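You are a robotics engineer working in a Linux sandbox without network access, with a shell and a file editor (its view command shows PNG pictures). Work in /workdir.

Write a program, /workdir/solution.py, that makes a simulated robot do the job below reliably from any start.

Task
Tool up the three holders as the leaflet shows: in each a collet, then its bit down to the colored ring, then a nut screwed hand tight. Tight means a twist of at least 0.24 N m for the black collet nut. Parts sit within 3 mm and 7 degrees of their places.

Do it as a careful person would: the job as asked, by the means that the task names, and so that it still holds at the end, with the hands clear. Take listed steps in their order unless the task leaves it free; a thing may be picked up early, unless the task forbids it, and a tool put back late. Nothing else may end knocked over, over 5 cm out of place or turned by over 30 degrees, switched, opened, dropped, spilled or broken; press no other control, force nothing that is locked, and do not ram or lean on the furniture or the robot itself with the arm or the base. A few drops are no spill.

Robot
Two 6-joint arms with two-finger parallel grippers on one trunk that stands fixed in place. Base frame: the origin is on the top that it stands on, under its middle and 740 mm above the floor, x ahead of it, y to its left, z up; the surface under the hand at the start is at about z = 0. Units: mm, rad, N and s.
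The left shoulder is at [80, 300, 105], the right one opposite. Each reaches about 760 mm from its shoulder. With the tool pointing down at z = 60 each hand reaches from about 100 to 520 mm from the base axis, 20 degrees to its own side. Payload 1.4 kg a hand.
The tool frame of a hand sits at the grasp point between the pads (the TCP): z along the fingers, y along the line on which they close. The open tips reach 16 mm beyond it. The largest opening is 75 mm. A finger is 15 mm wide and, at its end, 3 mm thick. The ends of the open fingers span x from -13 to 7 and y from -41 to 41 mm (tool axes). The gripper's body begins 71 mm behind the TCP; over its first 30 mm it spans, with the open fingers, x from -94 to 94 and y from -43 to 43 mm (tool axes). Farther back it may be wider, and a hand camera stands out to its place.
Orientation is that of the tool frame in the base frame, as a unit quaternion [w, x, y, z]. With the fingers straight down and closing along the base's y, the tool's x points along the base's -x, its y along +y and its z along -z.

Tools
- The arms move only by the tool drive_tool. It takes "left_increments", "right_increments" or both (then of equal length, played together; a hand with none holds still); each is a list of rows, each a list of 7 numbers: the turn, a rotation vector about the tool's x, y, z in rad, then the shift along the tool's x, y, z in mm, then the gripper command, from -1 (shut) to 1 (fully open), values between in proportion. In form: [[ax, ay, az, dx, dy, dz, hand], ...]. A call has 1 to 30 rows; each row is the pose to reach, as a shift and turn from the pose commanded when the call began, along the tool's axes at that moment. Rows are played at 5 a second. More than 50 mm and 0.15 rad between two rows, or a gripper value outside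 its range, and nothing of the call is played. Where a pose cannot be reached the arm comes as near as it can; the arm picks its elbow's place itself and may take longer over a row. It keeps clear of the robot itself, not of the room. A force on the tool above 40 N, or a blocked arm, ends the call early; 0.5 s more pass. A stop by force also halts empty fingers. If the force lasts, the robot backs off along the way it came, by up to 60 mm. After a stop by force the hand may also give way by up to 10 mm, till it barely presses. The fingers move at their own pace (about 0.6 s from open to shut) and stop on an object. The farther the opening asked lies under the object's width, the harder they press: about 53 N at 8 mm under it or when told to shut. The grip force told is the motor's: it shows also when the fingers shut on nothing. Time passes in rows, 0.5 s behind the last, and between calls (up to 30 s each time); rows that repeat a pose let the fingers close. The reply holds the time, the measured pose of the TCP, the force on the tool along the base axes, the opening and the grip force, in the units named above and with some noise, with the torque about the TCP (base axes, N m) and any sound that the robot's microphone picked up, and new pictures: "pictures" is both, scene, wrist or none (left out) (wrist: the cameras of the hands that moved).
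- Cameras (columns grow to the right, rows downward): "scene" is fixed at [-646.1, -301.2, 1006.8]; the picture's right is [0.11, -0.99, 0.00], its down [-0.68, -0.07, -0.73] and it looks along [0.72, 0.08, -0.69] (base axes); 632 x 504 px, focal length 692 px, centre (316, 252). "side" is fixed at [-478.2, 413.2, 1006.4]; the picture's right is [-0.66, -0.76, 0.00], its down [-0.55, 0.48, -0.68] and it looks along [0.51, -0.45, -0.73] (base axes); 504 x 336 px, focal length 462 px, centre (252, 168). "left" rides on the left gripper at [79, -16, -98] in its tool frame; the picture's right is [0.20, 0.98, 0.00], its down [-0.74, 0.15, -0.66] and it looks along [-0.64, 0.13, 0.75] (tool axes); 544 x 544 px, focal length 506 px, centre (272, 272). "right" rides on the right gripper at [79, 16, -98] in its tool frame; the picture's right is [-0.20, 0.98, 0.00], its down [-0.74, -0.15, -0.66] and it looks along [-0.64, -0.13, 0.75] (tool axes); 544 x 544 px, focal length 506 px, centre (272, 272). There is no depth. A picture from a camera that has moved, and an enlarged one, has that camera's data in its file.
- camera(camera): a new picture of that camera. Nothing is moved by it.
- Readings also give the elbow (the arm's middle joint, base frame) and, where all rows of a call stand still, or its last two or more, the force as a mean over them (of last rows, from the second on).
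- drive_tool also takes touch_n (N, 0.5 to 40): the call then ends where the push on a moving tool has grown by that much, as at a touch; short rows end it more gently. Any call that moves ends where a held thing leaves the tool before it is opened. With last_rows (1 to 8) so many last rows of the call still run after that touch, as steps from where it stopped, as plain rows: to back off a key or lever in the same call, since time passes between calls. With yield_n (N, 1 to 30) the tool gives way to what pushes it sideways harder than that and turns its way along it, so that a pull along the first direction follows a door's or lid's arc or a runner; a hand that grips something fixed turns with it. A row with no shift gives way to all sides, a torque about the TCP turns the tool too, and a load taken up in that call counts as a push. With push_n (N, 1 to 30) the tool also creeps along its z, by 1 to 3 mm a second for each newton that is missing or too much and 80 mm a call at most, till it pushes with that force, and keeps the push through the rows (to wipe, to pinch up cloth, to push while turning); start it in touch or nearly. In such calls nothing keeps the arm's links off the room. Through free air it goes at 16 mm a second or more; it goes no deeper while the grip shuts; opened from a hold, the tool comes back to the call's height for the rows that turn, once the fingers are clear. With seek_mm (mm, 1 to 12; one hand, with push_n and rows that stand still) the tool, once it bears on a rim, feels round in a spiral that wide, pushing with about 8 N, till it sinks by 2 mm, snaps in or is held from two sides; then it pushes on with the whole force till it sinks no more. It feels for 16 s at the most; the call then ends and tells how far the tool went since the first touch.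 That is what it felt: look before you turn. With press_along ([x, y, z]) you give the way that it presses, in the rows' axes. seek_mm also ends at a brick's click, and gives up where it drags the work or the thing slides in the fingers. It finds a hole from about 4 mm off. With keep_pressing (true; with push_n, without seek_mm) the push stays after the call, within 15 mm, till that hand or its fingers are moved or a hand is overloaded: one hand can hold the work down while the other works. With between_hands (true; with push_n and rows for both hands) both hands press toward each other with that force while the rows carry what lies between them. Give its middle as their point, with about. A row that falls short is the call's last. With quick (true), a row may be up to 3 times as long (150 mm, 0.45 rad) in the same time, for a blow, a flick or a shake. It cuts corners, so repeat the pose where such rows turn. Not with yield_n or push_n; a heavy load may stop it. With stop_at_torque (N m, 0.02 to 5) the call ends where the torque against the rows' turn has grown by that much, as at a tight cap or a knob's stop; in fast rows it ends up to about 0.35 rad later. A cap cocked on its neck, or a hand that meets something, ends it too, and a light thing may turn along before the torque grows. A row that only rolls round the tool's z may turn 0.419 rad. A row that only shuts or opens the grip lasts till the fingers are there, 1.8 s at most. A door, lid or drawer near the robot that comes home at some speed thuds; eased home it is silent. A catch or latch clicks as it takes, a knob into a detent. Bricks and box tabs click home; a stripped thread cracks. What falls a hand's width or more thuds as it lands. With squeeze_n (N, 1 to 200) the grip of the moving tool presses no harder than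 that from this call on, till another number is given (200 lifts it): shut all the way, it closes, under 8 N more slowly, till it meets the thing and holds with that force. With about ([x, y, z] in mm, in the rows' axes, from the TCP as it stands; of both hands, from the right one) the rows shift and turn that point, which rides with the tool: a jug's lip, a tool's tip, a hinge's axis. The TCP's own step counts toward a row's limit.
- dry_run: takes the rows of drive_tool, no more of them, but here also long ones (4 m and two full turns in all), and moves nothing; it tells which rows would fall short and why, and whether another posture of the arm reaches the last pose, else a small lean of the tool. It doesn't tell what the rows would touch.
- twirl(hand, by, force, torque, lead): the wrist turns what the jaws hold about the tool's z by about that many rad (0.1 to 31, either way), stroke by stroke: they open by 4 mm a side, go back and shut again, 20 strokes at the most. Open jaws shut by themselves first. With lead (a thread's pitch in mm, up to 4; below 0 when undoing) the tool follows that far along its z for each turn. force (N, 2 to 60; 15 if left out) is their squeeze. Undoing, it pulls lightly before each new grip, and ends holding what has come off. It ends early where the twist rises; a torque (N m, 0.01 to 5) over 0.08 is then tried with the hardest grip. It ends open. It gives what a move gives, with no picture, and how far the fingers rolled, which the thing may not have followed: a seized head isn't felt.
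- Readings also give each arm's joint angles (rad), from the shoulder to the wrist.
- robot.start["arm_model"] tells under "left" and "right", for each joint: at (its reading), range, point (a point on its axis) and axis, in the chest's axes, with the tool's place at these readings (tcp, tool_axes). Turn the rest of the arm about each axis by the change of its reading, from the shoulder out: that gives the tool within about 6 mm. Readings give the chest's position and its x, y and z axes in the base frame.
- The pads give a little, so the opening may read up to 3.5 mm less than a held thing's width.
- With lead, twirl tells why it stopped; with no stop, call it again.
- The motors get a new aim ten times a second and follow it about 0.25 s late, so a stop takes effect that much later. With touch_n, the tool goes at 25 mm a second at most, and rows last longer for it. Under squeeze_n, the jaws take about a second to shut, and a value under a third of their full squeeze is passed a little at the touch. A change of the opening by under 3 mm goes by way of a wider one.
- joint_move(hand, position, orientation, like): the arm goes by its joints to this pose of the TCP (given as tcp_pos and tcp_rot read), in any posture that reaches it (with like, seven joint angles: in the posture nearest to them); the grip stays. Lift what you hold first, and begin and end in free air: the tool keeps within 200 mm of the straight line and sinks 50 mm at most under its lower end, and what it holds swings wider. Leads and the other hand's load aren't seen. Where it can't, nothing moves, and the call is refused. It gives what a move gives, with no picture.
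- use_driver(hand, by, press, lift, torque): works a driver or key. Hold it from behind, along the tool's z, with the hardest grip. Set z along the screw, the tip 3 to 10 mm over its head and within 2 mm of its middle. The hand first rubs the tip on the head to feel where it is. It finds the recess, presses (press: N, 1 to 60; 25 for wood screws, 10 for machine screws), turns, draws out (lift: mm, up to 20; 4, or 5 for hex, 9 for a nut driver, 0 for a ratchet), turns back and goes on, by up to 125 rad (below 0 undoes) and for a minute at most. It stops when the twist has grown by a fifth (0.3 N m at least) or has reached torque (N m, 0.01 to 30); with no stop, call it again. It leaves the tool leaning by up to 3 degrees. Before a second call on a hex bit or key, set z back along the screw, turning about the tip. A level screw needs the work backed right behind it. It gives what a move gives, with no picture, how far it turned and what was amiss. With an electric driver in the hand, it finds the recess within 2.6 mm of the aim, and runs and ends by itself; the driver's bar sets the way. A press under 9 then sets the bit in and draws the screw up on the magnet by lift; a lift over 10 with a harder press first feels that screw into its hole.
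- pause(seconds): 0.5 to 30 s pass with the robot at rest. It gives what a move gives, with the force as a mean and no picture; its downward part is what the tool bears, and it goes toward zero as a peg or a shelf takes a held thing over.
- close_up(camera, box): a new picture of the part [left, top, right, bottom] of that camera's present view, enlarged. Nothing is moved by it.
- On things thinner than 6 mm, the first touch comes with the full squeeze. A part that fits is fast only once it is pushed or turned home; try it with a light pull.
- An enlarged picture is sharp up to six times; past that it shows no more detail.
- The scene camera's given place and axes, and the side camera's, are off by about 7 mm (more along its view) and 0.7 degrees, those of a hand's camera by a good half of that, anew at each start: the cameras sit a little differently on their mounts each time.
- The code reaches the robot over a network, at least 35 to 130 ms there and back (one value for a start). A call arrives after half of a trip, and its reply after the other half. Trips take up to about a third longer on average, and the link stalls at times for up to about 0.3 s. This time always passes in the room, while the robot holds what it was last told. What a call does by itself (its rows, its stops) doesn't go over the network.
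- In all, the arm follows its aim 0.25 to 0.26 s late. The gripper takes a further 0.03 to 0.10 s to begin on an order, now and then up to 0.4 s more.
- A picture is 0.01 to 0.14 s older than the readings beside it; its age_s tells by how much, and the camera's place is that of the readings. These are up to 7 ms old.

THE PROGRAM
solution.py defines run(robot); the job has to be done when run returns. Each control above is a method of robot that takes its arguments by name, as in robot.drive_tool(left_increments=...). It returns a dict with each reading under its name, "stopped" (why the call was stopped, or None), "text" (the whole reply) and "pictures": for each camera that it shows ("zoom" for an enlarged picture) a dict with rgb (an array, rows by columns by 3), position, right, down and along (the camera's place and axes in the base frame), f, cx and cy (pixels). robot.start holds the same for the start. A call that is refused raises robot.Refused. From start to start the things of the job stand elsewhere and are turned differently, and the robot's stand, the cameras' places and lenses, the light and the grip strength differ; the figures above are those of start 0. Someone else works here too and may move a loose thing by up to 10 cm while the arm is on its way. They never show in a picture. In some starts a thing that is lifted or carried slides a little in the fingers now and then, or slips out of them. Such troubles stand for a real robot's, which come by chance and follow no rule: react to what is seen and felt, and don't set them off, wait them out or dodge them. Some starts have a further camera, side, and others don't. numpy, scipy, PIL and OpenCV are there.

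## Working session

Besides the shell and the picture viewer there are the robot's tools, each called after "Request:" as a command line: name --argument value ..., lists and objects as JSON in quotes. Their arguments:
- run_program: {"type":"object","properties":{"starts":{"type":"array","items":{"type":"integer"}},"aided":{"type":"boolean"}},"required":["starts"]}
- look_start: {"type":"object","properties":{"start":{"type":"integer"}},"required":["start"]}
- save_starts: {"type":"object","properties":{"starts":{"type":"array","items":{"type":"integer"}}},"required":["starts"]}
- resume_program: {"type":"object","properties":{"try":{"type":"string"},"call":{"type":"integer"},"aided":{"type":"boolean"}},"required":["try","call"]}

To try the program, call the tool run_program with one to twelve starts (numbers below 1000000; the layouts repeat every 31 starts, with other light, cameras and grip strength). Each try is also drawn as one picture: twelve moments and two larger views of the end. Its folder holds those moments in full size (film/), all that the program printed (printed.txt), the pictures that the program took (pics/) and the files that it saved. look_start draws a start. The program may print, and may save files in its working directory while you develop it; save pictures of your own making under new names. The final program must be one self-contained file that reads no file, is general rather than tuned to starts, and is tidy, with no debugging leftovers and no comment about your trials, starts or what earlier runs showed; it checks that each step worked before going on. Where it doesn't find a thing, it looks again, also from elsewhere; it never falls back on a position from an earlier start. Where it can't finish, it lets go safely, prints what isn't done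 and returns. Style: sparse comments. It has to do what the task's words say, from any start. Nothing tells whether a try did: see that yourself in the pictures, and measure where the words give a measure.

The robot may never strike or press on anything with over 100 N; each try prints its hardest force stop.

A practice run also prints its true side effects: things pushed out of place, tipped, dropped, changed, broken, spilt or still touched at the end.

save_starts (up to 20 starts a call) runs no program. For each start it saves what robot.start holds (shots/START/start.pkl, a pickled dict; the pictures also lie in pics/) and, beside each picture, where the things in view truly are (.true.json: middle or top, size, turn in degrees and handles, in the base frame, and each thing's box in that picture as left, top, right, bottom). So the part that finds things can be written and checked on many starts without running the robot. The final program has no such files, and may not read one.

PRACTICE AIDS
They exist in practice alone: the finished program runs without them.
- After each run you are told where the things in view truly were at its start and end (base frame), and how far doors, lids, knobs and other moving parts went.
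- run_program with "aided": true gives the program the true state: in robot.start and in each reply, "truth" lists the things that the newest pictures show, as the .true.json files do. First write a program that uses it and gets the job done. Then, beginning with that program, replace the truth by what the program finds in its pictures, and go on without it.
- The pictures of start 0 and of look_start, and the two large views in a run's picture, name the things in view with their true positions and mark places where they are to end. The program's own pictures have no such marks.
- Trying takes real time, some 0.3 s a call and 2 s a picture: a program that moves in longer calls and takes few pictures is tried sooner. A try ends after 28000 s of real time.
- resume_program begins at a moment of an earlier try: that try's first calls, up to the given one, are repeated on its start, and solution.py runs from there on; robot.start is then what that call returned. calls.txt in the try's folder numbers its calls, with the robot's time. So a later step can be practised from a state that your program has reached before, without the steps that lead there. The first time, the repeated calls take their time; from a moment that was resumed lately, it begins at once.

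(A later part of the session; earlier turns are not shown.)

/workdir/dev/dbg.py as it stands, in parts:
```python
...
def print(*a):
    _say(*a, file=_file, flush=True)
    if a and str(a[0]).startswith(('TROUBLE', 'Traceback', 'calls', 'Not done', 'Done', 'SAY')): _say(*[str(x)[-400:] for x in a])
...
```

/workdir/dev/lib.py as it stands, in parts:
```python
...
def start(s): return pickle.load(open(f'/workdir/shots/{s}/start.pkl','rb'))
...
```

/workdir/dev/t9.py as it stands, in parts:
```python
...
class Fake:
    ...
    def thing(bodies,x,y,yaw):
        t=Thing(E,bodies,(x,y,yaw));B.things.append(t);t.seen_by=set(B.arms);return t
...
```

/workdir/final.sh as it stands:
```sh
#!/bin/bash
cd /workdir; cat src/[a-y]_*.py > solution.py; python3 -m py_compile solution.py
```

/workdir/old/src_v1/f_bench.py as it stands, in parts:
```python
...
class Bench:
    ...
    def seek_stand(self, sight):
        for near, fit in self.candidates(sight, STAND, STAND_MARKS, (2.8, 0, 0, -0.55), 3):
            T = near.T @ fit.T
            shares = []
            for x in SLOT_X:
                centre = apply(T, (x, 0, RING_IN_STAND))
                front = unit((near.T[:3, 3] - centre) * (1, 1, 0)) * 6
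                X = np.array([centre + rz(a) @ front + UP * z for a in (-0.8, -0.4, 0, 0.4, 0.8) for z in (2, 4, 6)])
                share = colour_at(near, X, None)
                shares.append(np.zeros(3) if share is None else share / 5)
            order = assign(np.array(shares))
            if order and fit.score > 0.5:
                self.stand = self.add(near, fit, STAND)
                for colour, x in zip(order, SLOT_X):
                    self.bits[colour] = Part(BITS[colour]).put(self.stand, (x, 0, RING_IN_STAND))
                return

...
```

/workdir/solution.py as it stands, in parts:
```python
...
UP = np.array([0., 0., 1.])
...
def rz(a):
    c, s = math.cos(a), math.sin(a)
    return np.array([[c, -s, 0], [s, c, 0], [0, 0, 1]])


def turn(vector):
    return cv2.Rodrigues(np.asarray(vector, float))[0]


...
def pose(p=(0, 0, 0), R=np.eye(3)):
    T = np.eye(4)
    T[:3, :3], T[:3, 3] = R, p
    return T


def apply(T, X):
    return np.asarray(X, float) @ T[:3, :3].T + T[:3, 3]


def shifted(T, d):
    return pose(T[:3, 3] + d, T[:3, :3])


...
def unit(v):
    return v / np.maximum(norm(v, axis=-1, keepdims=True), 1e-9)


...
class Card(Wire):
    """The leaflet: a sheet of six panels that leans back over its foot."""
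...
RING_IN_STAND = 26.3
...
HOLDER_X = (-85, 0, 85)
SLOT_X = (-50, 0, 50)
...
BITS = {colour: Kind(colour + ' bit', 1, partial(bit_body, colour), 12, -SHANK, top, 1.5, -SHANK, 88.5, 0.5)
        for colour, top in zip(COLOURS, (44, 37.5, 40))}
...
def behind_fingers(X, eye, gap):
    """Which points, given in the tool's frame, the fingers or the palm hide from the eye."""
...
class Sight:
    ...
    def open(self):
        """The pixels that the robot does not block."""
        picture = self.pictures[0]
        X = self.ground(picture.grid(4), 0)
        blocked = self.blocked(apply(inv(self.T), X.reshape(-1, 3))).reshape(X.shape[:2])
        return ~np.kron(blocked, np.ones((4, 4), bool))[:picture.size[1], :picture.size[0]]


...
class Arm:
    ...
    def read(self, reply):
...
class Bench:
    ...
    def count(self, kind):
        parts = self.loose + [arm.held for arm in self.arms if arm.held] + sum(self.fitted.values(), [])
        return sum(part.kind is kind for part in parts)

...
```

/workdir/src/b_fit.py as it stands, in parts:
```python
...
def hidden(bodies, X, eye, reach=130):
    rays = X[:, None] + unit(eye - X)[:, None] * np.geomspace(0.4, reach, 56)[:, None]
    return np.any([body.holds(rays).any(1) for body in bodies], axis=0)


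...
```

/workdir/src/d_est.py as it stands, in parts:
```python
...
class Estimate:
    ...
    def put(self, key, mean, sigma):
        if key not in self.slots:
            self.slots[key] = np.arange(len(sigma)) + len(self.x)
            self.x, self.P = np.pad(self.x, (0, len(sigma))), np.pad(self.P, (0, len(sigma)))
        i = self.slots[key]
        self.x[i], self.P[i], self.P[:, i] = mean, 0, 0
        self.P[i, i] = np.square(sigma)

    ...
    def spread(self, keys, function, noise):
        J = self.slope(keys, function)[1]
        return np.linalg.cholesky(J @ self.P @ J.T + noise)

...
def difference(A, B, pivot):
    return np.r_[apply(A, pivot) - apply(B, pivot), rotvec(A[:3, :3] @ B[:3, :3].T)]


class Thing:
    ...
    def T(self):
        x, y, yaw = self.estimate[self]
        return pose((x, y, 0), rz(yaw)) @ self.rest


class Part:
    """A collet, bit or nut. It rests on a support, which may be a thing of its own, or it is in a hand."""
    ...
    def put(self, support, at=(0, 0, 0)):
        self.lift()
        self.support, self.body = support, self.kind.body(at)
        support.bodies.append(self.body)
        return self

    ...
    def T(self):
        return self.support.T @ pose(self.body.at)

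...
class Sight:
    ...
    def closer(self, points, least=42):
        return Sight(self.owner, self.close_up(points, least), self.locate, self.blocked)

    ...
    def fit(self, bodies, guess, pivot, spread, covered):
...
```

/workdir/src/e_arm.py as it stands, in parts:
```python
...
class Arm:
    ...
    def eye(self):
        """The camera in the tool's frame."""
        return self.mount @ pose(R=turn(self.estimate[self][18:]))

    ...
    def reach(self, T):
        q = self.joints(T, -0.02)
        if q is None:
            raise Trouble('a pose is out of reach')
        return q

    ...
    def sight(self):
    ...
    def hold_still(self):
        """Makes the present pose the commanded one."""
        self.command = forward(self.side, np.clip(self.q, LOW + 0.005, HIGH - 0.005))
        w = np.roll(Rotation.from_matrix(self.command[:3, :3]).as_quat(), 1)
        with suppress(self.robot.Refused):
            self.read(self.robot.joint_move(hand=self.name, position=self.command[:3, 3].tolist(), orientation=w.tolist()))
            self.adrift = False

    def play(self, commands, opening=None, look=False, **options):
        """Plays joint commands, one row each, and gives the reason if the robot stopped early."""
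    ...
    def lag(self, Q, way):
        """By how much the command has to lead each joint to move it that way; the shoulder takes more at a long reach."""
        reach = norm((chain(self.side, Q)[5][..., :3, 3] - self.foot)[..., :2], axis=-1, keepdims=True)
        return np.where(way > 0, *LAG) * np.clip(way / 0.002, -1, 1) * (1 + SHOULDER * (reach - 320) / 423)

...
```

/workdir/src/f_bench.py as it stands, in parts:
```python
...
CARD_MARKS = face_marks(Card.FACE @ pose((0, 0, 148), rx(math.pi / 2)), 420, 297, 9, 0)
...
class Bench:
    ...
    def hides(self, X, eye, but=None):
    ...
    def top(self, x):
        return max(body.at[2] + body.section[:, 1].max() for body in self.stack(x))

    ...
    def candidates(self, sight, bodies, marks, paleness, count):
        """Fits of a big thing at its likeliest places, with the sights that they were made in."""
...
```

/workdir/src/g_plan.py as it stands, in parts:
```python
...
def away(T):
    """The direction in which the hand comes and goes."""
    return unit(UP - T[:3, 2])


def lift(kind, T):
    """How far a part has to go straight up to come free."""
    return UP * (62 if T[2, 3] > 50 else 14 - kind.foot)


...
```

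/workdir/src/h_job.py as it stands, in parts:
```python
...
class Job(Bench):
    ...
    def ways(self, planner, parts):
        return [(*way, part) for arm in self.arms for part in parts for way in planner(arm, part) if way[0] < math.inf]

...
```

```bash
cd /workdir && sed -n 1130,1610p solution.py
```

```text
        return np.min([body.distance(apply(inv(thing.T), X))
                       for thing in self.things if thing is not but for body in thing.bodies], axis=0)

    def blocks_near(self, X, margin):
        return [body for thing in self.things for body in thing.bodies
                if isinstance(body, Block) and (body.distance(apply(inv(thing.T), X)) < margin).any()]

    def blocks_under(self, X):
        return self.blocks_near(X * (1, 1, 0) + UP, 0)

    def add(self, sight, fit, bodies, rest=np.eye(4)):
        T = sight.T @ fit.T @ inv(rest)
        thing = Thing(self.estimate, bodies, (*T[:2, 3], math.atan2(T[1, 0], T[0, 0])), rest)
        sight.accept(thing, fit)
        self.things.append(thing)
        return thing

    def candidates(self, sight, bodies, marks, paleness, count):
        """Fits of a big thing at its likeliest places, with the sights that they were made in."""
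        for x, y, yaw in hunt(sight, marks, paleness, count):
            T, near = pose((x, y, 0), rz(yaw)), sight
            X = apply(T, marks)
            if sight.sees(X[:50]).mean() < 0.25:
                continue
            if np.ptp(sight.pixel(X), axis=0).max() < 190 and marks is not CARD_MARKS:
                near = sight.closer(np.vstack([X, X + UP * 50]))
            yield near, near.fit_near(bodies, T, marks[:50].mean(0), (7, 7, 6, 0.02, 0.02, 0.04))

    def seek_leaflet(self, sight):
        fits = [fit for _, fit in self.candidates(sight, [Card()], CARD_MARKS, (1.8, 0, 0, -0.55), 4) if fit.count > 120]
        fit = max(fits, key=lambda fit: fit.score * fit.count ** 0.5, default=None)
        if fit and fit.score > 0.55:
            self.leaflet = self.add(sight, fit, fit.bodies)

    def seek_rack(self, sight):
        for near, fit in self.candidates(sight, RACK, RACK_MARKS, (7, 0, -5.5, -0.5), 2):
            if fit.score > 0.52 and fit.count > 600:
                self.rack = self.add(near, fit, RACK)
                if apply(inv(self.rack.T), self.arms[0].foot)[1] > 0:
                    self.estimate.x[self.estimate.slots[self.rack][2]] += math.pi
                # What lies behind the leaflet is not known, so the arms go no farther back than they are.
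                spheres = np.vstack([arm.outline() for arm in self.arms])
                self.depth = max(425, (apply(inv(self.rack.T), spheres[:, :3])[:, 1] + spheres[:, 3]).max() + 25)
                return

    def seek_stand(self, sight):
        for near, fit in self.candidates(sight, STAND, STAND_MARKS, (2.8, 0, 0, -0.55), 3):
            T = near.T @ fit.T
            shares = []
            for x in SLOT_X:
                centre = apply(T, (x, 0, RING_IN_STAND))
                front = unit((near.T[:3, 3] - centre) * (1, 1, 0)) * 6
                X = np.array([centre + rz(a) @ front + UP * z for a in (-0.8, -0.4, 0, 0.4, 0.8) for z in (2, 4, 6)])
                share = colour_at(near, X, None)
                shares.append(np.zeros(3) if share is None else share / 5)
            order = assign(np.array(shares))
            if order and fit.score > 0.5:
                self.stand = self.add(near, fit, STAND)
                self.loose += [Part(BITS[colour]).put(self.stand, (x, 0, RING_IN_STAND)) for colour, x in zip(order, SLOT_X)]
                return

    def read_patches(self, sight):
        """Reads which colour the rack's label gives each holder."""
        T = self.rack.T
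        eye = apply(inv(T), sight.T[:3, 3])
        if abs(eye[1]) - 40 > 0.15 * norm(eye):
            for i, x in enumerate(HOLDER_X):
                X = apply(T, [(x + dx, 40.5 * np.sign(eye[1]), z) for dx in range(-34, 35, 2) for z in (11, 15, 19)])
                share = colour_at(sight, X, self.rack)
                self.patches[i] = np.maximum(self.patches[i], 0 if share is None else share)
            self.order = assign(self.patches)

    def count(self, kind):
        parts = self.loose + [arm.held for arm in self.arms if arm.held] + sum(self.fitted.values(), [])
        return sum(part.kind is kind for part in parts)

    def suspect(self, X):
        """Has the next search begin round a place."""
        self.unseen = np.maximum(self.unseen, 0.1 + 3 * np.exp(-(norm((CELLS - X)[:, :2], axis=1) / 130) ** 2))

    def take(self, part):
        support = part.support
        self.loose.remove(part)
        part.lift()
        if not support.bodies:
            self.things.remove(support)

    def forget(self, part):
        self.suspect(part.p)
        self.take(part)

    def seek_parts(self, sight):
        """Adds the loose parts that this sight shows and that were not known."""
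        colours = sight.colours
        red, blue = colours[..., 0] - colours[..., 1], colours[..., 2] - colours[..., 1]
        dark = cv2.morphologyEx(np.uint8(colours[..., 1] < -0.7), cv2.MORPH_OPEN, np.ones((3, 3))) > 0
        marks = [(COLLET, (blue < -0.36) & (red > 0.05) & (red < 0.55), 15, (70, 900)), (NUT, dark, 11, (350, 2200))]
        marks += [(kind, hues(colours)[..., i] > 1, 8, (25, 220))
                  for i, kind in enumerate(BITS.values()) if kind in self.fallen]
        for kind, mask, height, areas in marks:
            for X in blobs(sight, mask, height, areas)[:12]:
                if kind in self.fallen:
                    X = self.landing(sight, kind, X)
                known = any(part.kind is kind and norm(part.p - X) < 0.7 * kind.width + 8 for part in self.loose)
                wanted = self.count(kind) < kind.number or sight.owner in self.arms and kind.number > 1
                if wanted and not known and not sight.covered(X[None])[0]:
                    self.examine(sight, kind, X)

    def landing(self, sight, kind, X):
        """Where a fallen part is that seems to be at X: it may have come down on a block, or back into its slot."""
        for block in (RACK[0], STAND[0], TRAY):
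            Y = sight.ground(sight.pixel(X), X[2] + block.height)
            if block in self.blocks_under(Y):
                for slot in [(x, 0, RING_IN_STAND) for x in SLOT_X if kind.foot and not self.count(kind)]:
                    ring = apply(self.stand.T, slot) + 4 * UP
                    if norm(sight.ground(sight.pixel(X), ring[2]) - ring) < 8:
                        self.loose.append(Part(kind).put(self.stand, slot))
                return Y
        return X

    def guesses(self, sight, part, X):
        """The ways in which a part that shows at X may rest: its pitch, the blocks that bear it, and its pose."""
        kind, fallen = part.kind, part.kind in self.fallen
        for pitch in (0, math.pi, lying(kind)) + LEANING * bool(kind.foot) if fallen else (0,):
            under = self.blocks_under(X) if fallen and pitch not in LEANING else []
            rest = shifted(resting(kind, pitch), UP * sum(block.height for block in under))
            for yaw in np.arange(1 if pitch in (0, math.pi) else 12) * math.pi / 6:
                T = pose(R=rz(yaw)) @ rest
                middle = apply(T, part.middle)
                T = shifted(T, sight.ground(sight.pixel(X), middle[2]) - middle)
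                raised = apply(T, part.spine)[apply(T, part.spine)[:, 2] > 12]
                if pitch not in LEANING:
                    yield pitch, under, rest, T
                elif self.blocks_near(raised, 11) and not self.blocks_near(raised, -4):
                    yield pitch, self.blocks_near(raised, 11), rest, T

    def examine(self, sight, kind, X):
        """Adds a part of the given kind if one is at X, in the way of resting that fits best."""
        part, size = Part(kind), sight.pictures[0].f * kind.width / norm(X - sight.T[:3, 3])
        if size < 32 and self.count(kind) >= kind.number:
            return None
        near = sight.closer([X], np.clip(size * 50 / kind.width, 42, 200)) if kind in self.fallen or size < 32 else sight
        fits = []
        for pitch, under, rest, T in self.guesses(sight, part, X):
            lean, spin = (0.015, 0.001) if pitch in (0, math.pi) else (0.09 if pitch in LEANING else 0.04, 0.15)
            fit = near.fit_near([part.shape], T, part.middle, (4, 4, 4, lean, lean, spin))
            if pitch in LEANING:
                rest = resting(kind, math.acos((near.T @ fit.T)[2, 2]))
            fits.append((fit.score * min(fit.count, 200) ** 0.3 * (0.9 if pitch in LEANING else 1), fit, under, rest))
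        _, fit, under, rest = max(fits, key=lambda entry: entry[0])
        if not (fit.score > 0.6 and fit.count > 70 or fit.score > 0.48 and fit.count > 140 and rest[2, 2] > 0.9):
            return None
        X = apply(near.T @ fit.T, part.middle)
        twins = [other for other in self.loose if other.kind is kind and norm(other.p - X) < 140]
        for other in sorted(twins, key=lambda other: norm(other.p - X)):
            surplus = self.count(kind) >= kind.number and sight.owner not in other.support.seen_by
            if surplus or norm(other.p - X) < kind.width:
                self.take(other)
        self.loose.append(part.put(self.add(near, fit, [], rest)))
        part.support.under = under
        return part

    def seek(self, sight):
        """Takes in all that a sight shows."""
        if not self.leaflet:
            self.seek_leaflet(sight)
        if not self.rack:
            self.seek_rack(sight)
        if not self.stand:
            self.seek_stand(sight)
        if self.rack and not self.order and sight.owner in self.rack.seen_by:
            self.read_patches(sight)
        self.seek_parts(sight)
        seen = sight.sees(CELLS)
        detail = sight.pictures[0].f / norm(CELLS[seen] - sight.T[:3, 3], axis=1)
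        self.unseen[seen] *= 1 - np.minimum(0.6 * detail, 0.85)
        u, v = sight.pixel(CELLS[seen] * (1, 1, 0)).astype(int).clip(0, sight.pictures[0].size - 1).T
        self.bare[seen] = abs(sight.colours[v, u, 2] - sight.colours[v, u, 0]) < 0.2

    def refit(self, sight):
        """Refits the big things that a sight shows well."""
        for thing, marks in ((self.rack, RACK_MARKS), (self.stand, STAND_MARKS), (self.leaflet, CARD_MARKS)):
            if thing and sight.sees(apply(thing.T, marks[:50]), thing).mean() > 0.4:
                sight.find(thing, marks[:50].mean(0), 0.5)

    def review(self, sight):
        """Refits the known things that a sight shows well, and then seeks the others."""
        self.refit(sight)
        for part in list(self.loose):
            near = sight.owner in self.arms and norm(part.p - sight.T[:3, 3]) < 450
            if near and part.support not in (self.stand, self.rack) and sight.sees(part.p, part.support, 25)[0]:
                sight.find(part.support, part.middle)
        self.seek(sight)


# ---------------------------------------------------------------- planning

STRIDE = np.array([400, 450, 380, 240, 170, 90])
# Angles between the fingers and a part's axis; the later ones serve for parts that have fallen over.
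TILTS = np.radians([0, 8, 16, 24, 31, 37, 42, 47, 51, -12, -25, 58, 66, 74, 90, 110, 132, 145, -70, -90, -110, -132])
YAWS = np.radians(np.arange(-180, 180, 12))
# Beyond this tilt the camera sees a holder from the side, which says little about its distance.
FLAT_VIEW = 0.9
Stance = namedtuple('Stance', 'cost arm tilt yaw opening')


def travel(a, b):
    """Roughly how far the hand goes between two joint positions."""
    return norm((a - b) * STRIDE, axis=-1)


def route(arm, goal, opening):
    """Corners of a free way through the air, grown from both ends; near them it may be as tight as they are."""
    room = partial(arm.bench.clearance, arm, opening=opening, floor=arm.bench.floor)
    start, ends = arm.q, room([arm.q, goal]) - 2

    def stretch(a, b):
        Q = np.linspace(a, b, 2 + int(travel(a, b) / 14))
        needed = np.minimum(margin, np.minimum(ends[0] + 0.1 * travel(Q, start), ends[1] + 0.1 * travel(Q, goal)))
        free = np.logical_and.accumulate(room(Q) >= needed)
        return b if free.all() else Q[max(free.sum() - 2, 0)]

    def shortened(way):
        dense = [q for a, b in zip(way, way[1:]) for q in np.linspace(a, b, 2 + int(travel(a, b) / 80))[1:]]
        way = way[:1]
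        while dense:
            i = next((i for i in range(len(dense) - 1, 0, -1) if not travel(stretch(way[-1], dense[i]), dense[i])), 0)
            way, dense = way + [dense[i]], dense[i + 1:]
        return way

    trees = [[start]], [[goal]]
    for attempt in range(900):
        margin = np.interp(attempt, (100, 600), (25, 8))
        target = start + RNG.choice([0, RNG.random(), 1]) * (goal - start)
        target += RNG.normal(size=6) * RNG.uniform(0, 0.6 + attempt / 300) * (0.5, 0.5, 0.45, 0.4, 0.2, 0.5)
        target = np.clip(target, LOW + (0.1, 0.1, 0.55, 0.1, 0.55, 0.1), HIGH - (0.1, 0.1, 0.1, 0.1, 0.55, 0.1))
        for tree in trees[::1 - 2 * (attempt % 2)]:
            way = tree[travel(np.array([way[-1] for way in tree]), target).argmin()]
            target = stretch(way[-1], target) if attempt else stretch(way[-1], goal)
            tree.append(way + [target])
        if not travel(trees[0][-1][-1], trees[1][-1][-1]):
            return shortened(shortened(trees[1][-1] + trees[0][-1][::-1])[::-1])
    raise Trouble('no free way for the arm')


def grasp(kind, T, yaw, tilt):
    """The tool's pose for gripping a part that has pose T."""
    R = T[:3, :3] @ downward(yaw, tilt)
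    sink = max(3, 5 * math.cos(tilt) + max(6.8 * math.sin(tilt), -4.4 * math.sin(tilt)))
    G = pose(apply(T, UP * (kind.low + sink)) - R @ PAD, R)
    return shifted(G, UP * max(0, 1 - apply(G, FINGERTIPS)[:, 2].min()))


def away(T):
    """The direction in which the hand comes and goes."""
    return unit(UP - T[:3, 2])


def lift(kind, T):
    """How far a part has to go straight up to come free."""
    return UP * (62 if T[2, 3] > 50 else 14 - kind.foot)


def stances(arm, poses, openings, spare):
    """The cost of working through each list of poses, by how much room and joint travel is left."""
    costs, rows = np.full(len(poses), math.inf), {}
    for i, group in enumerate(poses):
        Q = list(itertools.takewhile(lambda q: q is not None, (arm.joints(T, 0.08) for T in group)))
        if len(Q) == len(group) and abs(np.diff(Q, axis=0)).max() < 0.9:
            rows[i] = Q
    if rows:
        Q = np.array(list(rows.values()))
        room = [arm.bench.clearance(arm, Q.reshape(-1, 6), opening, spare, close=True) for opening in openings]
        room = np.min(room, axis=0).reshape(len(Q), -1).min(1)
        strain = 0.12 * Q[:, 0, 5] ** 2 + 0.8 * (Q[:, 0, 4] - 1.57) ** 2 + 4 * np.maximum(0.9 - Q[..., 2].min(1), 0) ** 2
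        free = room > 0.5 - min(arm.bench.unrest, 2.5)
        costs[list(rows)] = np.where(free, strain + 0.018 * np.maximum(17 - room, 0) ** 2, math.inf)
    return costs


def best_stance(arm, tilt, options, width, opening, spare):
    """The best of some yaws, each given with the poses that the tool has to take."""
    if not options:
        return Stance(math.inf, arm, tilt, 0, opening)
    lean, roll = np.arcsin([-poses[0][2, :2] for poses in options.values()]).T
    costs = stances(arm, list(options.values()), (width, opening), spare) + (lean - 0.14) ** 2 + 3 * abs(roll)
    costs += arm.handicap + arm.bench.unrest * RNG.random(len(costs))
    return Stance(costs.min(), arm, tilt, list(options)[costs.argmin()], opening)


def table_stance(arm, tilt, kind, T, spare=()):
    """How best to pick up or set down a part that has pose T; where room is short, the fingers open less."""
    yaws = YAWS if abs(T[2, 2]) > 0.7 else [side + roll for side in (0, math.pi) for roll in (0, -0.2, 0.2)]
    grasps = {yaw: grasp(kind, T, yaw, tilt) for yaw in yaws}
    options = {yaw: [G, shifted(G, lift(kind, T)), shifted(G, 70 * away(G))] for yaw, G in grasps.items() if G[2, 2] < -0.6}
    best = best_stance(arm, tilt, options, kind.width, min(kind.width * 2.6, 62), spare)
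    for extra, play in ((1, 14), (4, 7)):
        if best.cost > extra + 0.5:
            narrow = best_stance(arm, tilt, options, kind.width, kind.width + play, spare)
            best = min(best, narrow._replace(cost=narrow.cost + extra), key=lambda stance: stance.cost)
    return best


def holder_stance(arm, tilt, kind, x):
    """How best to put a part into a holder."""
    bench = arm.bench
    seat = apply(bench.rack.T, (x, 0, kind.seat))
    rise = UP * (bench.top(x) - kind.foot + 10 - kind.seat)
    grasps = {yaw: grasp(kind, pose(seat), yaw, tilt) for yaw in YAWS if -0.5 < tilt < 1.4}
    options = {yaw: [G, shifted(G, 45 * away(G)), shifted(G, rise)] + [about(seat, rz(-0.5)) @ G] * (kind is NUT)
               for yaw, G in grasps.items()}
    stance = best_stance(arm, tilt, options, kind.width, kind.width + 14, bench.stack(x))
    return stance._replace(cost=stance.cost + 12 * max(tilt - FLAT_VIEW, 0))


def stroke_range(arm, x):
    """How well the hand can turn a nut at best, with which tilt, and through which falling run of yaws."""
    bench = arm.bench
    seat, best = apply(bench.rack.T, (x, 0, NUT_TIGHT)), (0, 0, [])
    yaws = math.atan2(*(seat - arm.foot)[1::-1]) + np.arange(1.68, -1.7, -0.12)
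    for tilt in TILTS[:9]:
        poses = [grasp(NUT, pose(seat), yaw, tilt) for yaw in yaws]
        costs = stances(arm, [[shifted(G, -3 * UP), shifted(G, 8 * UP), shifted(G, 45 * away(G))] for G in poses],
                        (35, 54), bench.stack(x))
        for good, run in itertools.groupby(zip(costs, yaws), lambda pair: pair[0] < 2.2):
            run = [yaw for _, yaw in run]
            merit = len(run) / (1 + 2 * tilt ** 2)
            if good and len(run) > 2 and merit > best[0]:
                best = merit, tilt, run
    return best


def drag_stances(arm, part):
    """Ways to draw a far part nearer: cost, arm, opening, and the poses before, at and after the pull.

    The very fingertips pinch it, rolled to keep the camera off the table; farther out they can only press on its top."""
    way, width, top = (part.p - arm.foot) * (1, 1, 0), part.kind.width, part.p * (1, 1, 2)
    out, ways = unit(way), {0: [], width + 14: []}
    for tilt, roll in itertools.product(np.radians(np.arange(46, 70, 1.5)), (0, 0.2, -0.2, 0.4, -0.4, 1.57, -1.57)):
        R = downward(math.atan2(out[1], out[0]), tilt) @ rz(roll)
        if abs(roll) > 1:
            ways[0].append((8 + 3 * tilt, pose(top + UP * 3 + out * 0.3 * width - R @ (0, 0, 16), R), -0.9 * width * out))
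            continue
        for over, bend, length in itertools.product((5, 1), (0, 0.5, -0.5), (norm(way) - 610, 45)):
            G = pose(top - UP * (4 + width * abs(R[2, 1]) / 2) + out * over - R @ FINGERTIPS[0], R)
            ways[width + 14].append((abs(bend) - 0.2 * over - length / 50, G, -rz(bend) @ out * max(length, 45) + 4 * UP))
    for opening, options in ways.items():
        options = [(extra, [shifted(G, 25 * UP - 50 * out), G, shifted(G, pull)]) for extra, G, pull in options
                   if arm.bench.room(part.p + np.linspace(0.3, 1, 6)[:, None] * pull, part.support).min() > 26]
        costs = stances(arm, [poses for _, poses in options], (opening,), [part.body])
        yield from ((cost + extra + arm.handicap, arm, opening, poses) for cost, (extra, poses) in zip(costs, options))


def shift_stances(arm, part):
    """Ways to move a part that lies against something into the open, pinched by its two ends; as from drag_stances."""
    spine, opening = apply(part.T, part.spine), min(np.ptp(part.spine[:, 2]) + 14, 75)

    def merit(pull):
        far = abs(norm((part.p + pull - arm.foot)[:2]) - 370)
        return min(arm.bench.room(spine + pull, part.support).min(), 32) - 0.2 * max(far - 110, 0)

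    pulls = [rz(yaw) @ (length, 0, 4) for yaw in YAWS[::2] for length in (22, 42)]
    pulls = sorted(((merit(pull) - merit(0), pull) for pull in pulls), key=lambda pair: -pair[0])[:5]
    options, heading = [], math.atan2(part.T[1, 2], part.T[0, 2])
    for side, tilt, across in itertools.product((-1, 1), np.arange(-0.8, 0.75, 0.1), (-2, -1, 0, 1, 2)):
        R = downward(heading + side * math.pi / 2, tilt)
        G = pose(spine.mean(0) - R @ (PAD + (across * part.kind.width / 6, 0, 0)), R)
        G = shifted(G, UP * max(0, 1 - apply(G, FINGERTIPS)[:, 2].min()))
        options += [(abs(tilt) + 0.6 * abs(across) - 0.1 * gain, [shifted(G, 50 * away(G)), G, shifted(G, pull)])
                    for gain, pull in pulls if gain > 6 and abs(part.T[2, 2]) < 0.2]
    costs = stances(arm, [poses for _, poses in options], (opening,), part.column)
    return [(cost + extra + arm.handicap, arm, opening, poses) for cost, (extra, poses) in zip(costs, options)]


def postures(count):
    """Random joint positions with the hand pointing more or less down."""
    Q = RNG.uniform((-1.3, -0.9, 0.7, -0.6, 1.3, -1.7), (2.2, 0.8, 2.5, 0.9, 1.85, 1.7), (count, 6))
    Q[:, 3] = math.pi - Q[:, 1] - Q[:, 2] - Q[:, 3]
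    return Q[((Q > LOW + 0.12) & (Q < HIGH - 0.12)).all(1)]


def viewpoints(arm, X, worth):
    """Joint positions, best first, from which the hand's camera shows most of the points X."""
    Q = postures(2500)
    Q = Q[arm.bench.clearance(arm, Q, 75, floor=arm.bench.floor + 35) > 28][:700]
    eyes = arm.frames(Q)[-1] @ arm.eye
    Y = (X - eyes[:, None, :3, 3]) @ eyes[:, :3, :3]
    shown = arm.lens.shows(Y, 30)
    shown[shown] = ~behind_fingers(apply(arm.eye, Y[shown]), arm.eye[:3, 3], 75)
    gain = shown * worth * np.clip((560 - norm(Y, axis=2)) / 280, 0, 1) / (1 + travel(Q, arm.q)[:, None] / 2500)
    best = np.argsort(-gain.sum(1))[:12]
    for i in best:
        gain[i, shown[i]] *= ~arm.bench.hides(X[shown[i]], eyes[i, :3, 3])
    return sorted(((gain[i].sum(), arm, Q[i]) for i in best), key=lambda view: -view[0])[:3]


def resting_place(arm, shunned):
    """Joint positions with the hand drawn in, away from the work and from some spheres."""
    Q = np.array([(heading, -0.6, 2.05, 1.4, 1.57, 0) for heading in np.arange(-1.5, 0.1, 0.3)])
    X, radii = arm.spheres(Q, arm.opening)
    room, apart = arm.bench.clearance(arm, Q, arm.opening), (gaps(X, shunned) - radii).min(1)
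    return Q[(np.minimum(room, 12) + np.minimum(apart, 150) / 6 - abs(Q[:, 0] + 0.6)).argmax()]


# ---------------------------------------------------------------- the job

def done(stop):
    if stop:
        raise Trouble(stop)


class Job(Bench):

    def __init__(self, robot):
        super().__init__(robot)
        self.tight, self.troubles, self.busy = set(), {}, self.arms[0]

    # ---- getting about and looking

    def move(self, arm, goal, opening=None, look=True):
        """Takes an arm through the air to joint positions; the fingers open as it starts, but close only at its end."""
        opening = arm.opening if opening is None else opening
        wide = max(arm.opening, opening)
        corners = route(arm, goal, max(wide, arm.gap))
        way = [q for a, b in zip(corners, corners[1:]) for q in [*np.linspace(a, b, 2 + int(travel(a, b) / 32))[1:], b]]
        self.busy = arm
        done(arm.follow(way, opening=wide, look=look and wide == opening))
        if wide > opening:
            done(arm.grip(opening, look=look))

    def park(self, arm, shunned=MAST):
        place = resting_place(arm, shunned)
        if travel(arm.q, place) > 40:
            self.move(arm, place, look=False)
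        arm.at_work = False

    def go(self, arm, goal, opening=None):
        """Like move, with the other arm out of the way first."""
        X, radii = arm.spheres(np.linspace(arm.q, goal, 12), 75)
        if arm.other.at_work or (gaps(X, arm.other.outline()[3:]) - radii).min() < 110:
            try:
                self.park(arm.other, np.c_[X[-1], radii])
            except Trouble:
                self.withdraw(arm.other)
        arm.at_work = True
        self.move(arm, goal, opening)

    def withdraw(self, arm):
        """Takes a hand out from among the things."""
        for _ in range(5):
            if self.clearance(arm, arm.q, arm.gap)[0] > 8:
                break
            with suppress(Trouble):
                arm.glide(shifted(arm.tool, 20 * (UP if arm.held else away(arm.tool))), 5)

    def look_at(self, arms, X, worth):
        """Takes a hand to where its camera shows most of some points, and takes in what it shows."""
        views = [view for arm in arms for view in viewpoints(arm, X, worth * (1 if arm.side > 0 else 0.4))]
        for _, arm, q in sorted(views, key=lambda view: -view[0]):
            with suppress(Trouble):
                self.go(arm, q, 75)
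                return self.review(arm.sight())

    def search(self, found, views=10):
        """Looks from one place after another until found() holds."""
        for view in range(views):
            if view % 3 == 1 and not found():
                for camera in self.cameras:
                    self.review(camera.sight())
            if found():
                break
            middle = self.rack.T[:3, 3] if self.rack else (350, 0, 0)
            worth = self.unseen * np.exp(-(norm(CELLS - middle, axis=1) / 420) ** 2)
            if self.leaflet:
                worth *= apply(inv(self.leaflet.T), CELLS)[:, 1] < 0
            likely = np.argsort(-worth)[:450]
            self.look_at(self.arms if view > 3 else self.arms[:1], CELLS[likely], worth[likely])
        return found()

    def acquaint(self, arm):
        """Shows an arm the rack, which tells how far off its readings are."""
```

```bash
cd /workdir && cp -r src old/src_v6 && python3 - <<'EOF'
import re
p='src/b_fit.py'
s=open(p).read()
a="""    rays = X[:, None] + unit(eye - X)[:, None] * np.geomspace(0.4, reach, 56)[:, None]
"""
b="""    steps = np.geomspace(0.4, reach, 56 + 800 // (len(X) + 1))
    rays = X[:, None] + unit(eye - X)[:, None] * steps[:, None]
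"""
assert s.count(a)==1
open(p,'w').write(s.replace(a,b))
EOF
for f in src/*.py; do echo "$f: $(head -c 80 $f | head -3 | tr '\n' '|') ... $(tail -n 2 $f | tr '\n' '|' | tail -c 60)"; done; ./final.sh; grep -n -B3 '^# ------' solution.py | grep -c '^[0-9]*-$'; grep -n -B3 '^# ------' solution.py | head -60
```

```text
src/a_geo.py: """Tools up three holders: a collet, then its bit, then a nut screwed hand tight ... cross(axes, [point - f[:3, 3] for f in F[:6]]).T, axes.T])||
src/b_fit.py: |# ---------------------------------------------------------------- fitting outl ...         return self||
src/c_things.py: |# ---------------------------------------------------------------- the things|| ...  0.315 * z, 0, z, 24) for z in range(100, 640, 22)], float)|
src/d_est.py: |# ---------------------------------------------------------------- where things ... : behind_spheres(apply(locate(), Y), told[:3, 3], spheres))|
src/e_arm.py: |# ---------------------------------------------------------------- the arms|| ... (move) * np.maximum(norm(J, axis=0), 60) > 0.4 * sideways))|
src/f_bench.py: ||# ---------------------------------------------------------------- finding the ... ht.find(part.support, part.middle)|        self.seek(sight)|
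src/g_plan.py: ||# ---------------------------------------------------------------- planning| ...  np.minimum(apart, 150) / 6 - abs(Q[:, 0] + 0.6)).argmax()]|
src/h_job.py: ||# ---------------------------------------------------------------- the job| ...         print('Not done:', trouble)|    job.finish()|
15
18-    """A step did not work."""
19-
20-
21:# ---------------------------------------------------------------- geometry
--
136-    return np.vstack([np.cross(axes, [point - f[:3, 3] for f in F[:6]]).T, axes.T])
137-
138-
139:# ---------------------------------------------------------------- fitting outlines to pictures
--
387-        return self
388-
389-
390:# ---------------------------------------------------------------- the things
--
504-MAST = np.array([(0, 0, 10, 54), (0, 0, 35, 52), (-8, 0, 70, 42), (-125, 0, 675, 80)]
505-                + [(12 - 0.315 * z, 0, z, 24) for z in range(100, 640, 22)], float)
506-
507:# ---------------------------------------------------------------- where things are
--
728-
729-        return Sight(self, shot, locate, lambda Y: behind_spheres(apply(locate(), Y), told[:3, 3], spheres))
730-
731:# ---------------------------------------------------------------- the arms
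--
967-            self.nudge(move * (abs(move) * np.maximum(norm(J, axis=0), 60) > 0.4 * sideways))
968-
969-
970:# ---------------------------------------------------------------- finding the things
--
1323-        self.seek(sight)
1324-
1325-
1326:# ---------------------------------------------------------------- planning
--
1532-    return Q[(np.minimum(room, 12) + np.minimum(apart, 150) / 6 - abs(Q[:, 0] + 0.6)).argmax()]
1533-
1534-
1535:# ---------------------------------------------------------------- the job
```

```bash
cd /workdir && cp solution.py /tmp/before.py && sed -i '1i\\' src/d_est.py src/e_arm.py && ./final.sh && awk 'length>120 {print FILENAME":"FNR": "$0}' src/*.py
```

```text
src/d_est.py:173:         spread = self.bench.estimate.spread((self.owner, thing), lambda: difference(inv(self.T) @ thing.T, guess, pivot),
src/e_arm.py:133:             return behind_fingers(apply(eye, Y), eye[:3, 3], self.gap) | self.bench.hides(apply(sight.T, Y), sight.T[:3, 3])
src/e_arm.py:151:             self.read(self.robot.joint_move(hand=self.name, position=self.command[:3, 3].tolist(), orientation=w.tolist()))
src/e_arm.py:181:         """By how much the command has to lead each joint to move it that way; the shoulder takes more at a long reach."""
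src/e_arm.py:188:         led = way + self.lag(way, way[np.minimum(np.arange(len(way)) + 1, len(way) - 1)] - np.vstack([self.q, way[:-1]]))
src/e_arm.py:195:         return [self.reach(pose(start[:3, 3] + d[:3] * k / n, turn(d[3:] * k / n) @ start[:3, :3])) for k in range(1, n + 1)]
src/e_arm.py:217:         self.play([start + steady] * 2 * int(far.any()) + [start + steady + pulse, start + error * np.where(far, 1, 0.6)])
src/e_arm.py:222:         """Brings a point of the tool to where it is in pose goal, by wrist and shoulder alone if that leaves it straight."""
src/f_bench.py:152:         """The room between the arm and the rest of the robot, which goes by its readings when it keeps clear of itself."""
src/f_bench.py:193:         fits = [fit for _, fit in self.candidates(sight, [Card()], CARD_MARKS, (1.8, 0, 0, -0.55), 4) if fit.count > 120]
src/f_bench.py:222:                 self.loose += [Part(BITS[colour]).put(self.stand, (x, 0, RING_IN_STAND)) for colour, x in zip(order, SLOT_X)]
src/f_bench.py:305:         near = sight.closer([X], np.clip(size * 50 / kind.width, 42, 200)) if kind in self.fallen or size < 32 else sight
src/g_plan.py:82:         strain = 0.12 * Q[:, 0, 5] ** 2 + 0.8 * (Q[:, 0, 4] - 1.57) ** 2 + 4 * np.maximum(0.9 - Q[..., 2].min(1), 0) ** 2
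src/g_plan.py:102:     options = {yaw: [G, shifted(G, lift(kind, T)), shifted(G, 70 * away(G))] for yaw, G in grasps.items() if G[2, 2] < -0.6}
src/g_plan.py:143:     The very fingertips pinch it, rolled to keep the camera off the table; farther out they can only press on its top."""
src/g_plan.py:149:             ways[0].append((8 + 3 * tilt, pose(top + UP * 3 + out * 0.3 * width - R @ (0, 0, 16), R), -0.9 * width * out))
src/g_plan.py:153:             ways[width + 14].append((abs(bend) - 0.2 * over - length / 50, G, -rz(bend) @ out * max(length, 45) + 4 * UP))
src/h_job.py:171:                 plans += [(a.cost + b.cost + onward, part, a, b, spot) for part in parts for a, b in zip(outs[part], there)]
src/h_job.py:521:                     print(f'Not done: the {part.kind.name} of holder {HOLDER_X.index(x) + 1} does not show in its place')
```

```bash
cd /workdir && python3 - <<'EOF'
def sub(f,a,b):
    p='src/'+f; s=open(p).read(); assert s.count(a)==1,(f,a); open(p,'w').write(s.replace(a,b))
sub('d_est.py',"""        spread = self.bench.estimate.spread((self.owner, thing), lambda: difference(inv(self.T) @ thing.T, guess, pivot),
                                            thing.slack * 2)
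""","""        spread = self.bench.estimate.spread(
            (self.owner, thing), lambda: difference(inv(self.T) @ thing.T, guess, pivot), thing.slack * 2)
""")
sub('e_arm.py',"""            return behind_fingers(apply(eye, Y), eye[:3, 3], self.gap) | self.bench.hides(apply(sight.T, Y), sight.T[:3, 3])
""","""            fingers = behind_fingers(apply(eye, Y), eye[:3, 3], self.gap)
            return fingers | self.bench.hides(apply(sight.T, Y), sight.T[:3, 3])
""")
sub('e_arm.py',"""        w = np.roll(Rotation.from_matrix(self.command[:3, :3]).as_quat(), 1)
""","""        p, w = self.command[:3, 3], np.roll(Rotation.from_matrix(self.command[:3, :3]).as_quat(), 1)
""")
sub('e_arm.py',"position=self.command[:3, 3].tolist()","position=p.tolist()")
sub('e_arm.py',"By how much the command has to lead each joint to move it that way; the shoulder takes more at a long reach.",
 "How far the command has to lead each joint to move it that way; the shoulder takes more at a long reach.")
sub('e_arm.py',"""        led = way + self.lag(way, way[np.minimum(np.arange(len(way)) + 1, len(way) - 1)] - np.vstack([self.q, way[:-1]]))
""","""        led = way + self.lag(way, np.vstack([way[1:], way[-1]]) - np.vstack([self.q, way[:-1]]))
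""")
sub('e_arm.py',"""        return [self.reach(pose(start[:3, 3] + d[:3] * k / n, turn(d[3:] * k / n) @ start[:3, :3])) for k in range(1, n + 1)]
""","""        return [self.reach(pose(start[:3, 3] + d[:3] * k / n, turn(d[3:] * k / n) @ start[:3, :3]))
                for k in range(1, n + 1)]
""")
sub('e_arm.py',"""        self.play([start + steady] * 2 * int(far.any()) + [start + steady + pulse, start + error * np.where(far, 1, 0.6)])
""","""        rest = start + error * np.where(far, 1, 0.6)
        self.play([start + steady] * 2 * int(far.any()) + [start + steady + pulse, rest])
""")
sub('e_arm.py',"Brings a point of the tool to where it is in pose goal, by wrist and shoulder alone if that leaves it straight.",
 "Brings a point of the tool to its place in pose goal, by wrist and shoulder alone if it stays straight.")
sub('f_bench.py',"The room between the arm and the rest of the robot, which goes by its readings when it keeps clear of itself.",
 "The room between the arm and the rest of the robot, which keeps clear of itself by its readings.")
sub('f_bench.py',"""        fits = [fit for _, fit in self.candidates(sight, [Card()], CARD_MARKS, (1.8, 0, 0, -0.55), 4) if fit.count > 120]
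""","""        candidates = self.candidates(sight, [Card()], CARD_MARKS, (1.8, 0, 0, -0.55), 4)
        fits = [fit for _, fit in candidates if fit.count > 120]
""")
sub('f_bench.py',"""                self.loose += [Part(BITS[colour]).put(self.stand, (x, 0, RING_IN_STAND)) for colour, x in zip(order, SLOT_X)]
""","""                for colour, x in zip(order, SLOT_X):
                    self.loose.append(Part(BITS[colour]).put(self.stand, (x, 0, RING_IN_STAND)))
""")
sub('f_bench.py',"""        near = sight.closer([X], np.clip(size * 50 / kind.width, 42, 200)) if kind in self.fallen or size < 32 else sight
        fits = []
""","""        near, fits = sight, []
        if kind in self.fallen or size < 32:
            near = sight.closer([X], np.clip(size * 50 / kind.width, 42, 200))
""")
sub('g_plan.py',"""        strain = 0.12 * Q[:, 0, 5] ** 2 + 0.8 * (Q[:, 0, 4] - 1.57) ** 2 + 4 * np.maximum(0.9 - Q[..., 2].min(1), 0) ** 2
""","""        stretched = np.maximum(0.9 - Q[..., 2].min(1), 0)
        strain = 0.12 * Q[:, 0, 5] ** 2 + 0.8 * (Q[:, 0, 4] - 1.57) ** 2 + 4 * stretched ** 2
""")
sub('g_plan.py',"""    options = {yaw: [G, shifted(G, lift(kind, T)), shifted(G, 70 * away(G))] for yaw, G in grasps.items() if G[2, 2] < -0.6}
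""","""    options = {yaw: [G, shifted(G, lift(kind, T)), shifted(G, 70 * away(G))]
               for yaw, G in grasps.items() if G[2, 2] < -0.6}
""")
sub('g_plan.py',"The very fingertips pinch it, rolled to keep the camera off the table; farther out they can only press on its top.",
 "The very fingertips pinch it, rolled to keep the camera off the table; farther out they only press on its top.")
sub('g_plan.py',"""            ways[0].append((8 + 3 * tilt, pose(top + UP * 3 + out * 0.3 * width - R @ (0, 0, 16), R), -0.9 * width * out))
""","""            G = pose(top + UP * 3 + out * 0.3 * width - R @ (0, 0, 16), R)
            ways[0].append((8 + 3 * tilt, G, -0.9 * width * out))
""")
sub('g_plan.py',"""            ways[width + 14].append((abs(bend) - 0.2 * over - length / 50, G, -rz(bend) @ out * max(length, 45) + 4 * UP))
""","""            pull = -rz(bend) @ out * max(length, 45) + 4 * UP
            ways[width + 14].append((abs(bend) - 0.2 * over - length / 50, G, pull))
""")
sub('h_job.py',"""                plans += [(a.cost + b.cost + onward, part, a, b, spot) for part in parts for a, b in zip(outs[part], there)]
""","""                plans += [(a.cost + b.cost + onward, part, a, b, spot)
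                          for part in parts for a, b in zip(outs[part], there)]
""")
sub('h_job.py',"""                    print(f'Not done: the {part.kind.name} of holder {HOLDER_X.index(x) + 1} does not show in its place')
""","""                    print(f'Not done: the {part.kind.name} of holder {HOLDER_X.index(x) + 1} is not seen in its place')
""")
EOF
./final.sh; awk 'length>120' solution.py | wc -l; diff /tmp/before.py solution.py | grep -c '^[<>]'; python3 -c "
import numpy as np
for way in (np.random.rand(1,6), np.random.rand(4,6)):
    print(np.allclose(way[np.minimum(np.arange(len(way)) + 1, len(way) - 1)], np.vstack([way[1:], way[-1]])))
import solution"; md5sum solution.py
```

```text
0
57
True
True
cb23973ed16140425c24e5d2b38c596e  solution.py
```

Request:
run_program --starts '[98]'

```text
start 98: the program ran to its end; ended at 18 s after 23 calls; force stops 0; side effects: none; picture: runs/038_start98/film.png
truly, at the start (base frame, mm): spring collet middle [91.0, -141.0, 16.0], turned -134.0 degrees; spring collet middle [178.0, -256.0, 16.0], turned -179.0 degrees; spring collet middle [268.0, 38.0, 16.0], turned 57.0 degrees; blue drill bit middle [155.0, 42.0, 36.0], turned -43.0 degrees; green sanding drum middle [190.0, 8.0, 33.0], turned -38.0 degrees; red ball probe middle [120.0, 78.0, 34.0], turned -46.0 degrees; black collet nut middle [455.0, -316.0, 11.0], turned 140.0 degrees; black collet nut middle [607.0, -252.0, 11.0], turned 176.0 degrees; black collet nut middle [575.0, -512.0, 11.0], turned 101.0 degrees; tooling leaflet middle [270.0, -11.0, 180.0], turned -141.0 degrees
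truly, at the end (base frame, mm): spring collet middle [91.0, -141.0, 16.0], turned -134.0 degrees; spring collet middle [178.0, -256.0, 16.0], turned -179.0 degrees; spring collet middle [268.0, 38.0, 16.0], turned 57.0 degrees; blue drill bit middle [155.0, 42.0, 36.0], turned -43.0 degrees; green sanding drum middle [190.0, 8.0, 33.0], turned -38.0 degrees; red ball probe middle [120.0, 78.0, 34.0], turned -46.0 degrees; black collet nut middle [455.0, -316.0, 11.0], turned 140.0 degrees; black collet nut middle [607.0, -252.0, 11.0], turned 176.0 degrees; black collet nut middle [575.0, -512.0, 11.0], turned 101.0 degrees; tooling leaflet middle [270.0, -11.0, 180.0], turned -141.0 degrees
Not done: the leaflet does not stand clear of the work
Not done: holder 1 lacks its collet, its bit, its nut, the tightening of its nut 
Not done: holder 2 lacks its collet, its bit, its nut, the tightening of its nut 
Not done: holder 3 lacks its collet, its bit, its nut, the tightening of its nut
```

View /workdir/runs/038_start98/film.png

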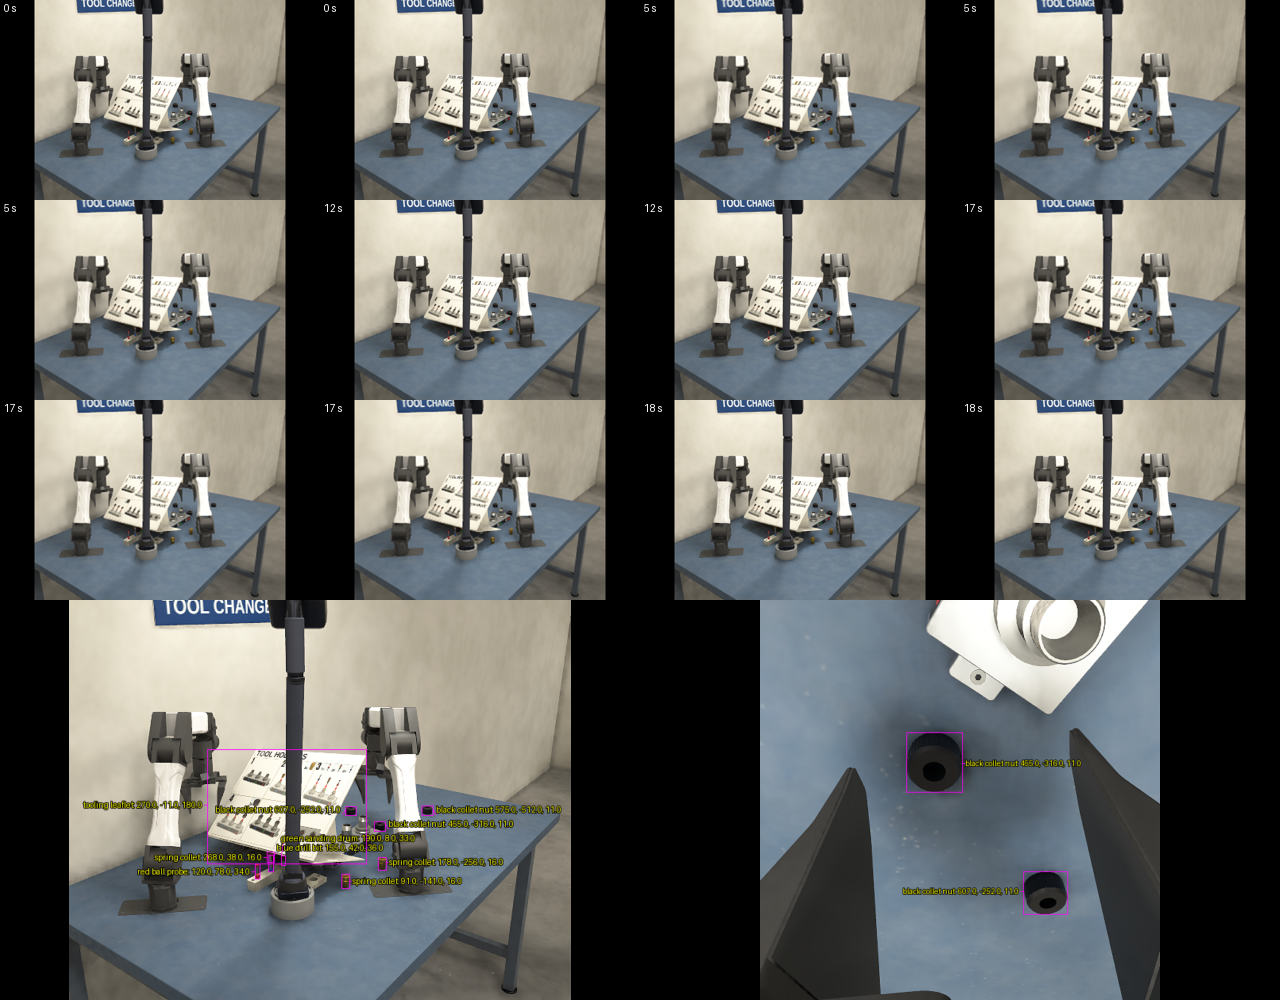

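```bash
cd /workdir && ls runs/038_start98 runs/038_start98/pics runs/038_start98/film; cat runs/038_start98/calls.txt | cut -c1-200
```

```text
runs/038_start98:
calls.txt
film
film.png
pics
printed.txt
solution.py

runs/038_start98/film:
00_0s.png
01_0s.png
02_5s.png
03_5s.png
04_5s.png
05_12s.png
06_12s.png
07_17s.png
08_17s.png
09_17s.png
10_18s.png
11_18s.png

runs/038_start98/pics:
000_left.json
000_left.png
000_right.json
000_right.png
000_scene.json
000_scene.png
000_side.json
000_side.png
001_zoom.json
001_zoom.png
002_zoom.json
002_zoom.png
003_zoom.json
003_zoom.png
004_zoom.json
004_zoom.png
005_zoom.json
005_zoom.png
006_zoom.json
006_zoom.png
007_zoom.json
007_zoom.png
008_zoom.json
008_zoom.png
010_zoom.json
010_zoom.png
011_zoom.json
011_zoom.png
012_zoom.json
012_zoom.png
013_zoom.json
013_zoom.png
014_zoom.json
014_zoom.png
015_zoom.json
015_zoom.png
016_zoom.json
016_zoom.png
017_scene.json
017_scene.png
018_zoom.json
018_zoom.png
019_zoom.json
019_zoom.png
020_zoom.json
020_zoom.png
021_side.json
021_side.png
022_zoom.json
022_zoom.png
023_zoom.json
023_zoom.png
025_zoom.json
025_zoom.png
1 1.9 s close_up
2 2.3 s close_up
3 3.2 s close_up
4 3.7 s close_up
5 4.2 s close_up
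6 4.6 s close_up
7 5.0 s close_up
8 5.3 s close_up
9 5.6 s close_up
10 6.0 s close_up
11 6.3 s close_up
12 7.8 s close_up
13 8.6 s close_up
14 9.0 s close_up
15 9.4 s close_up
16 12.2 s camera
17 14.0 s close_up
18 14.4 s close_up
19 14.8 s close_up
20 15.4 s camera
21 17.0 s close_up
22 17.4 s close_up
23 17.7 s close_up
```

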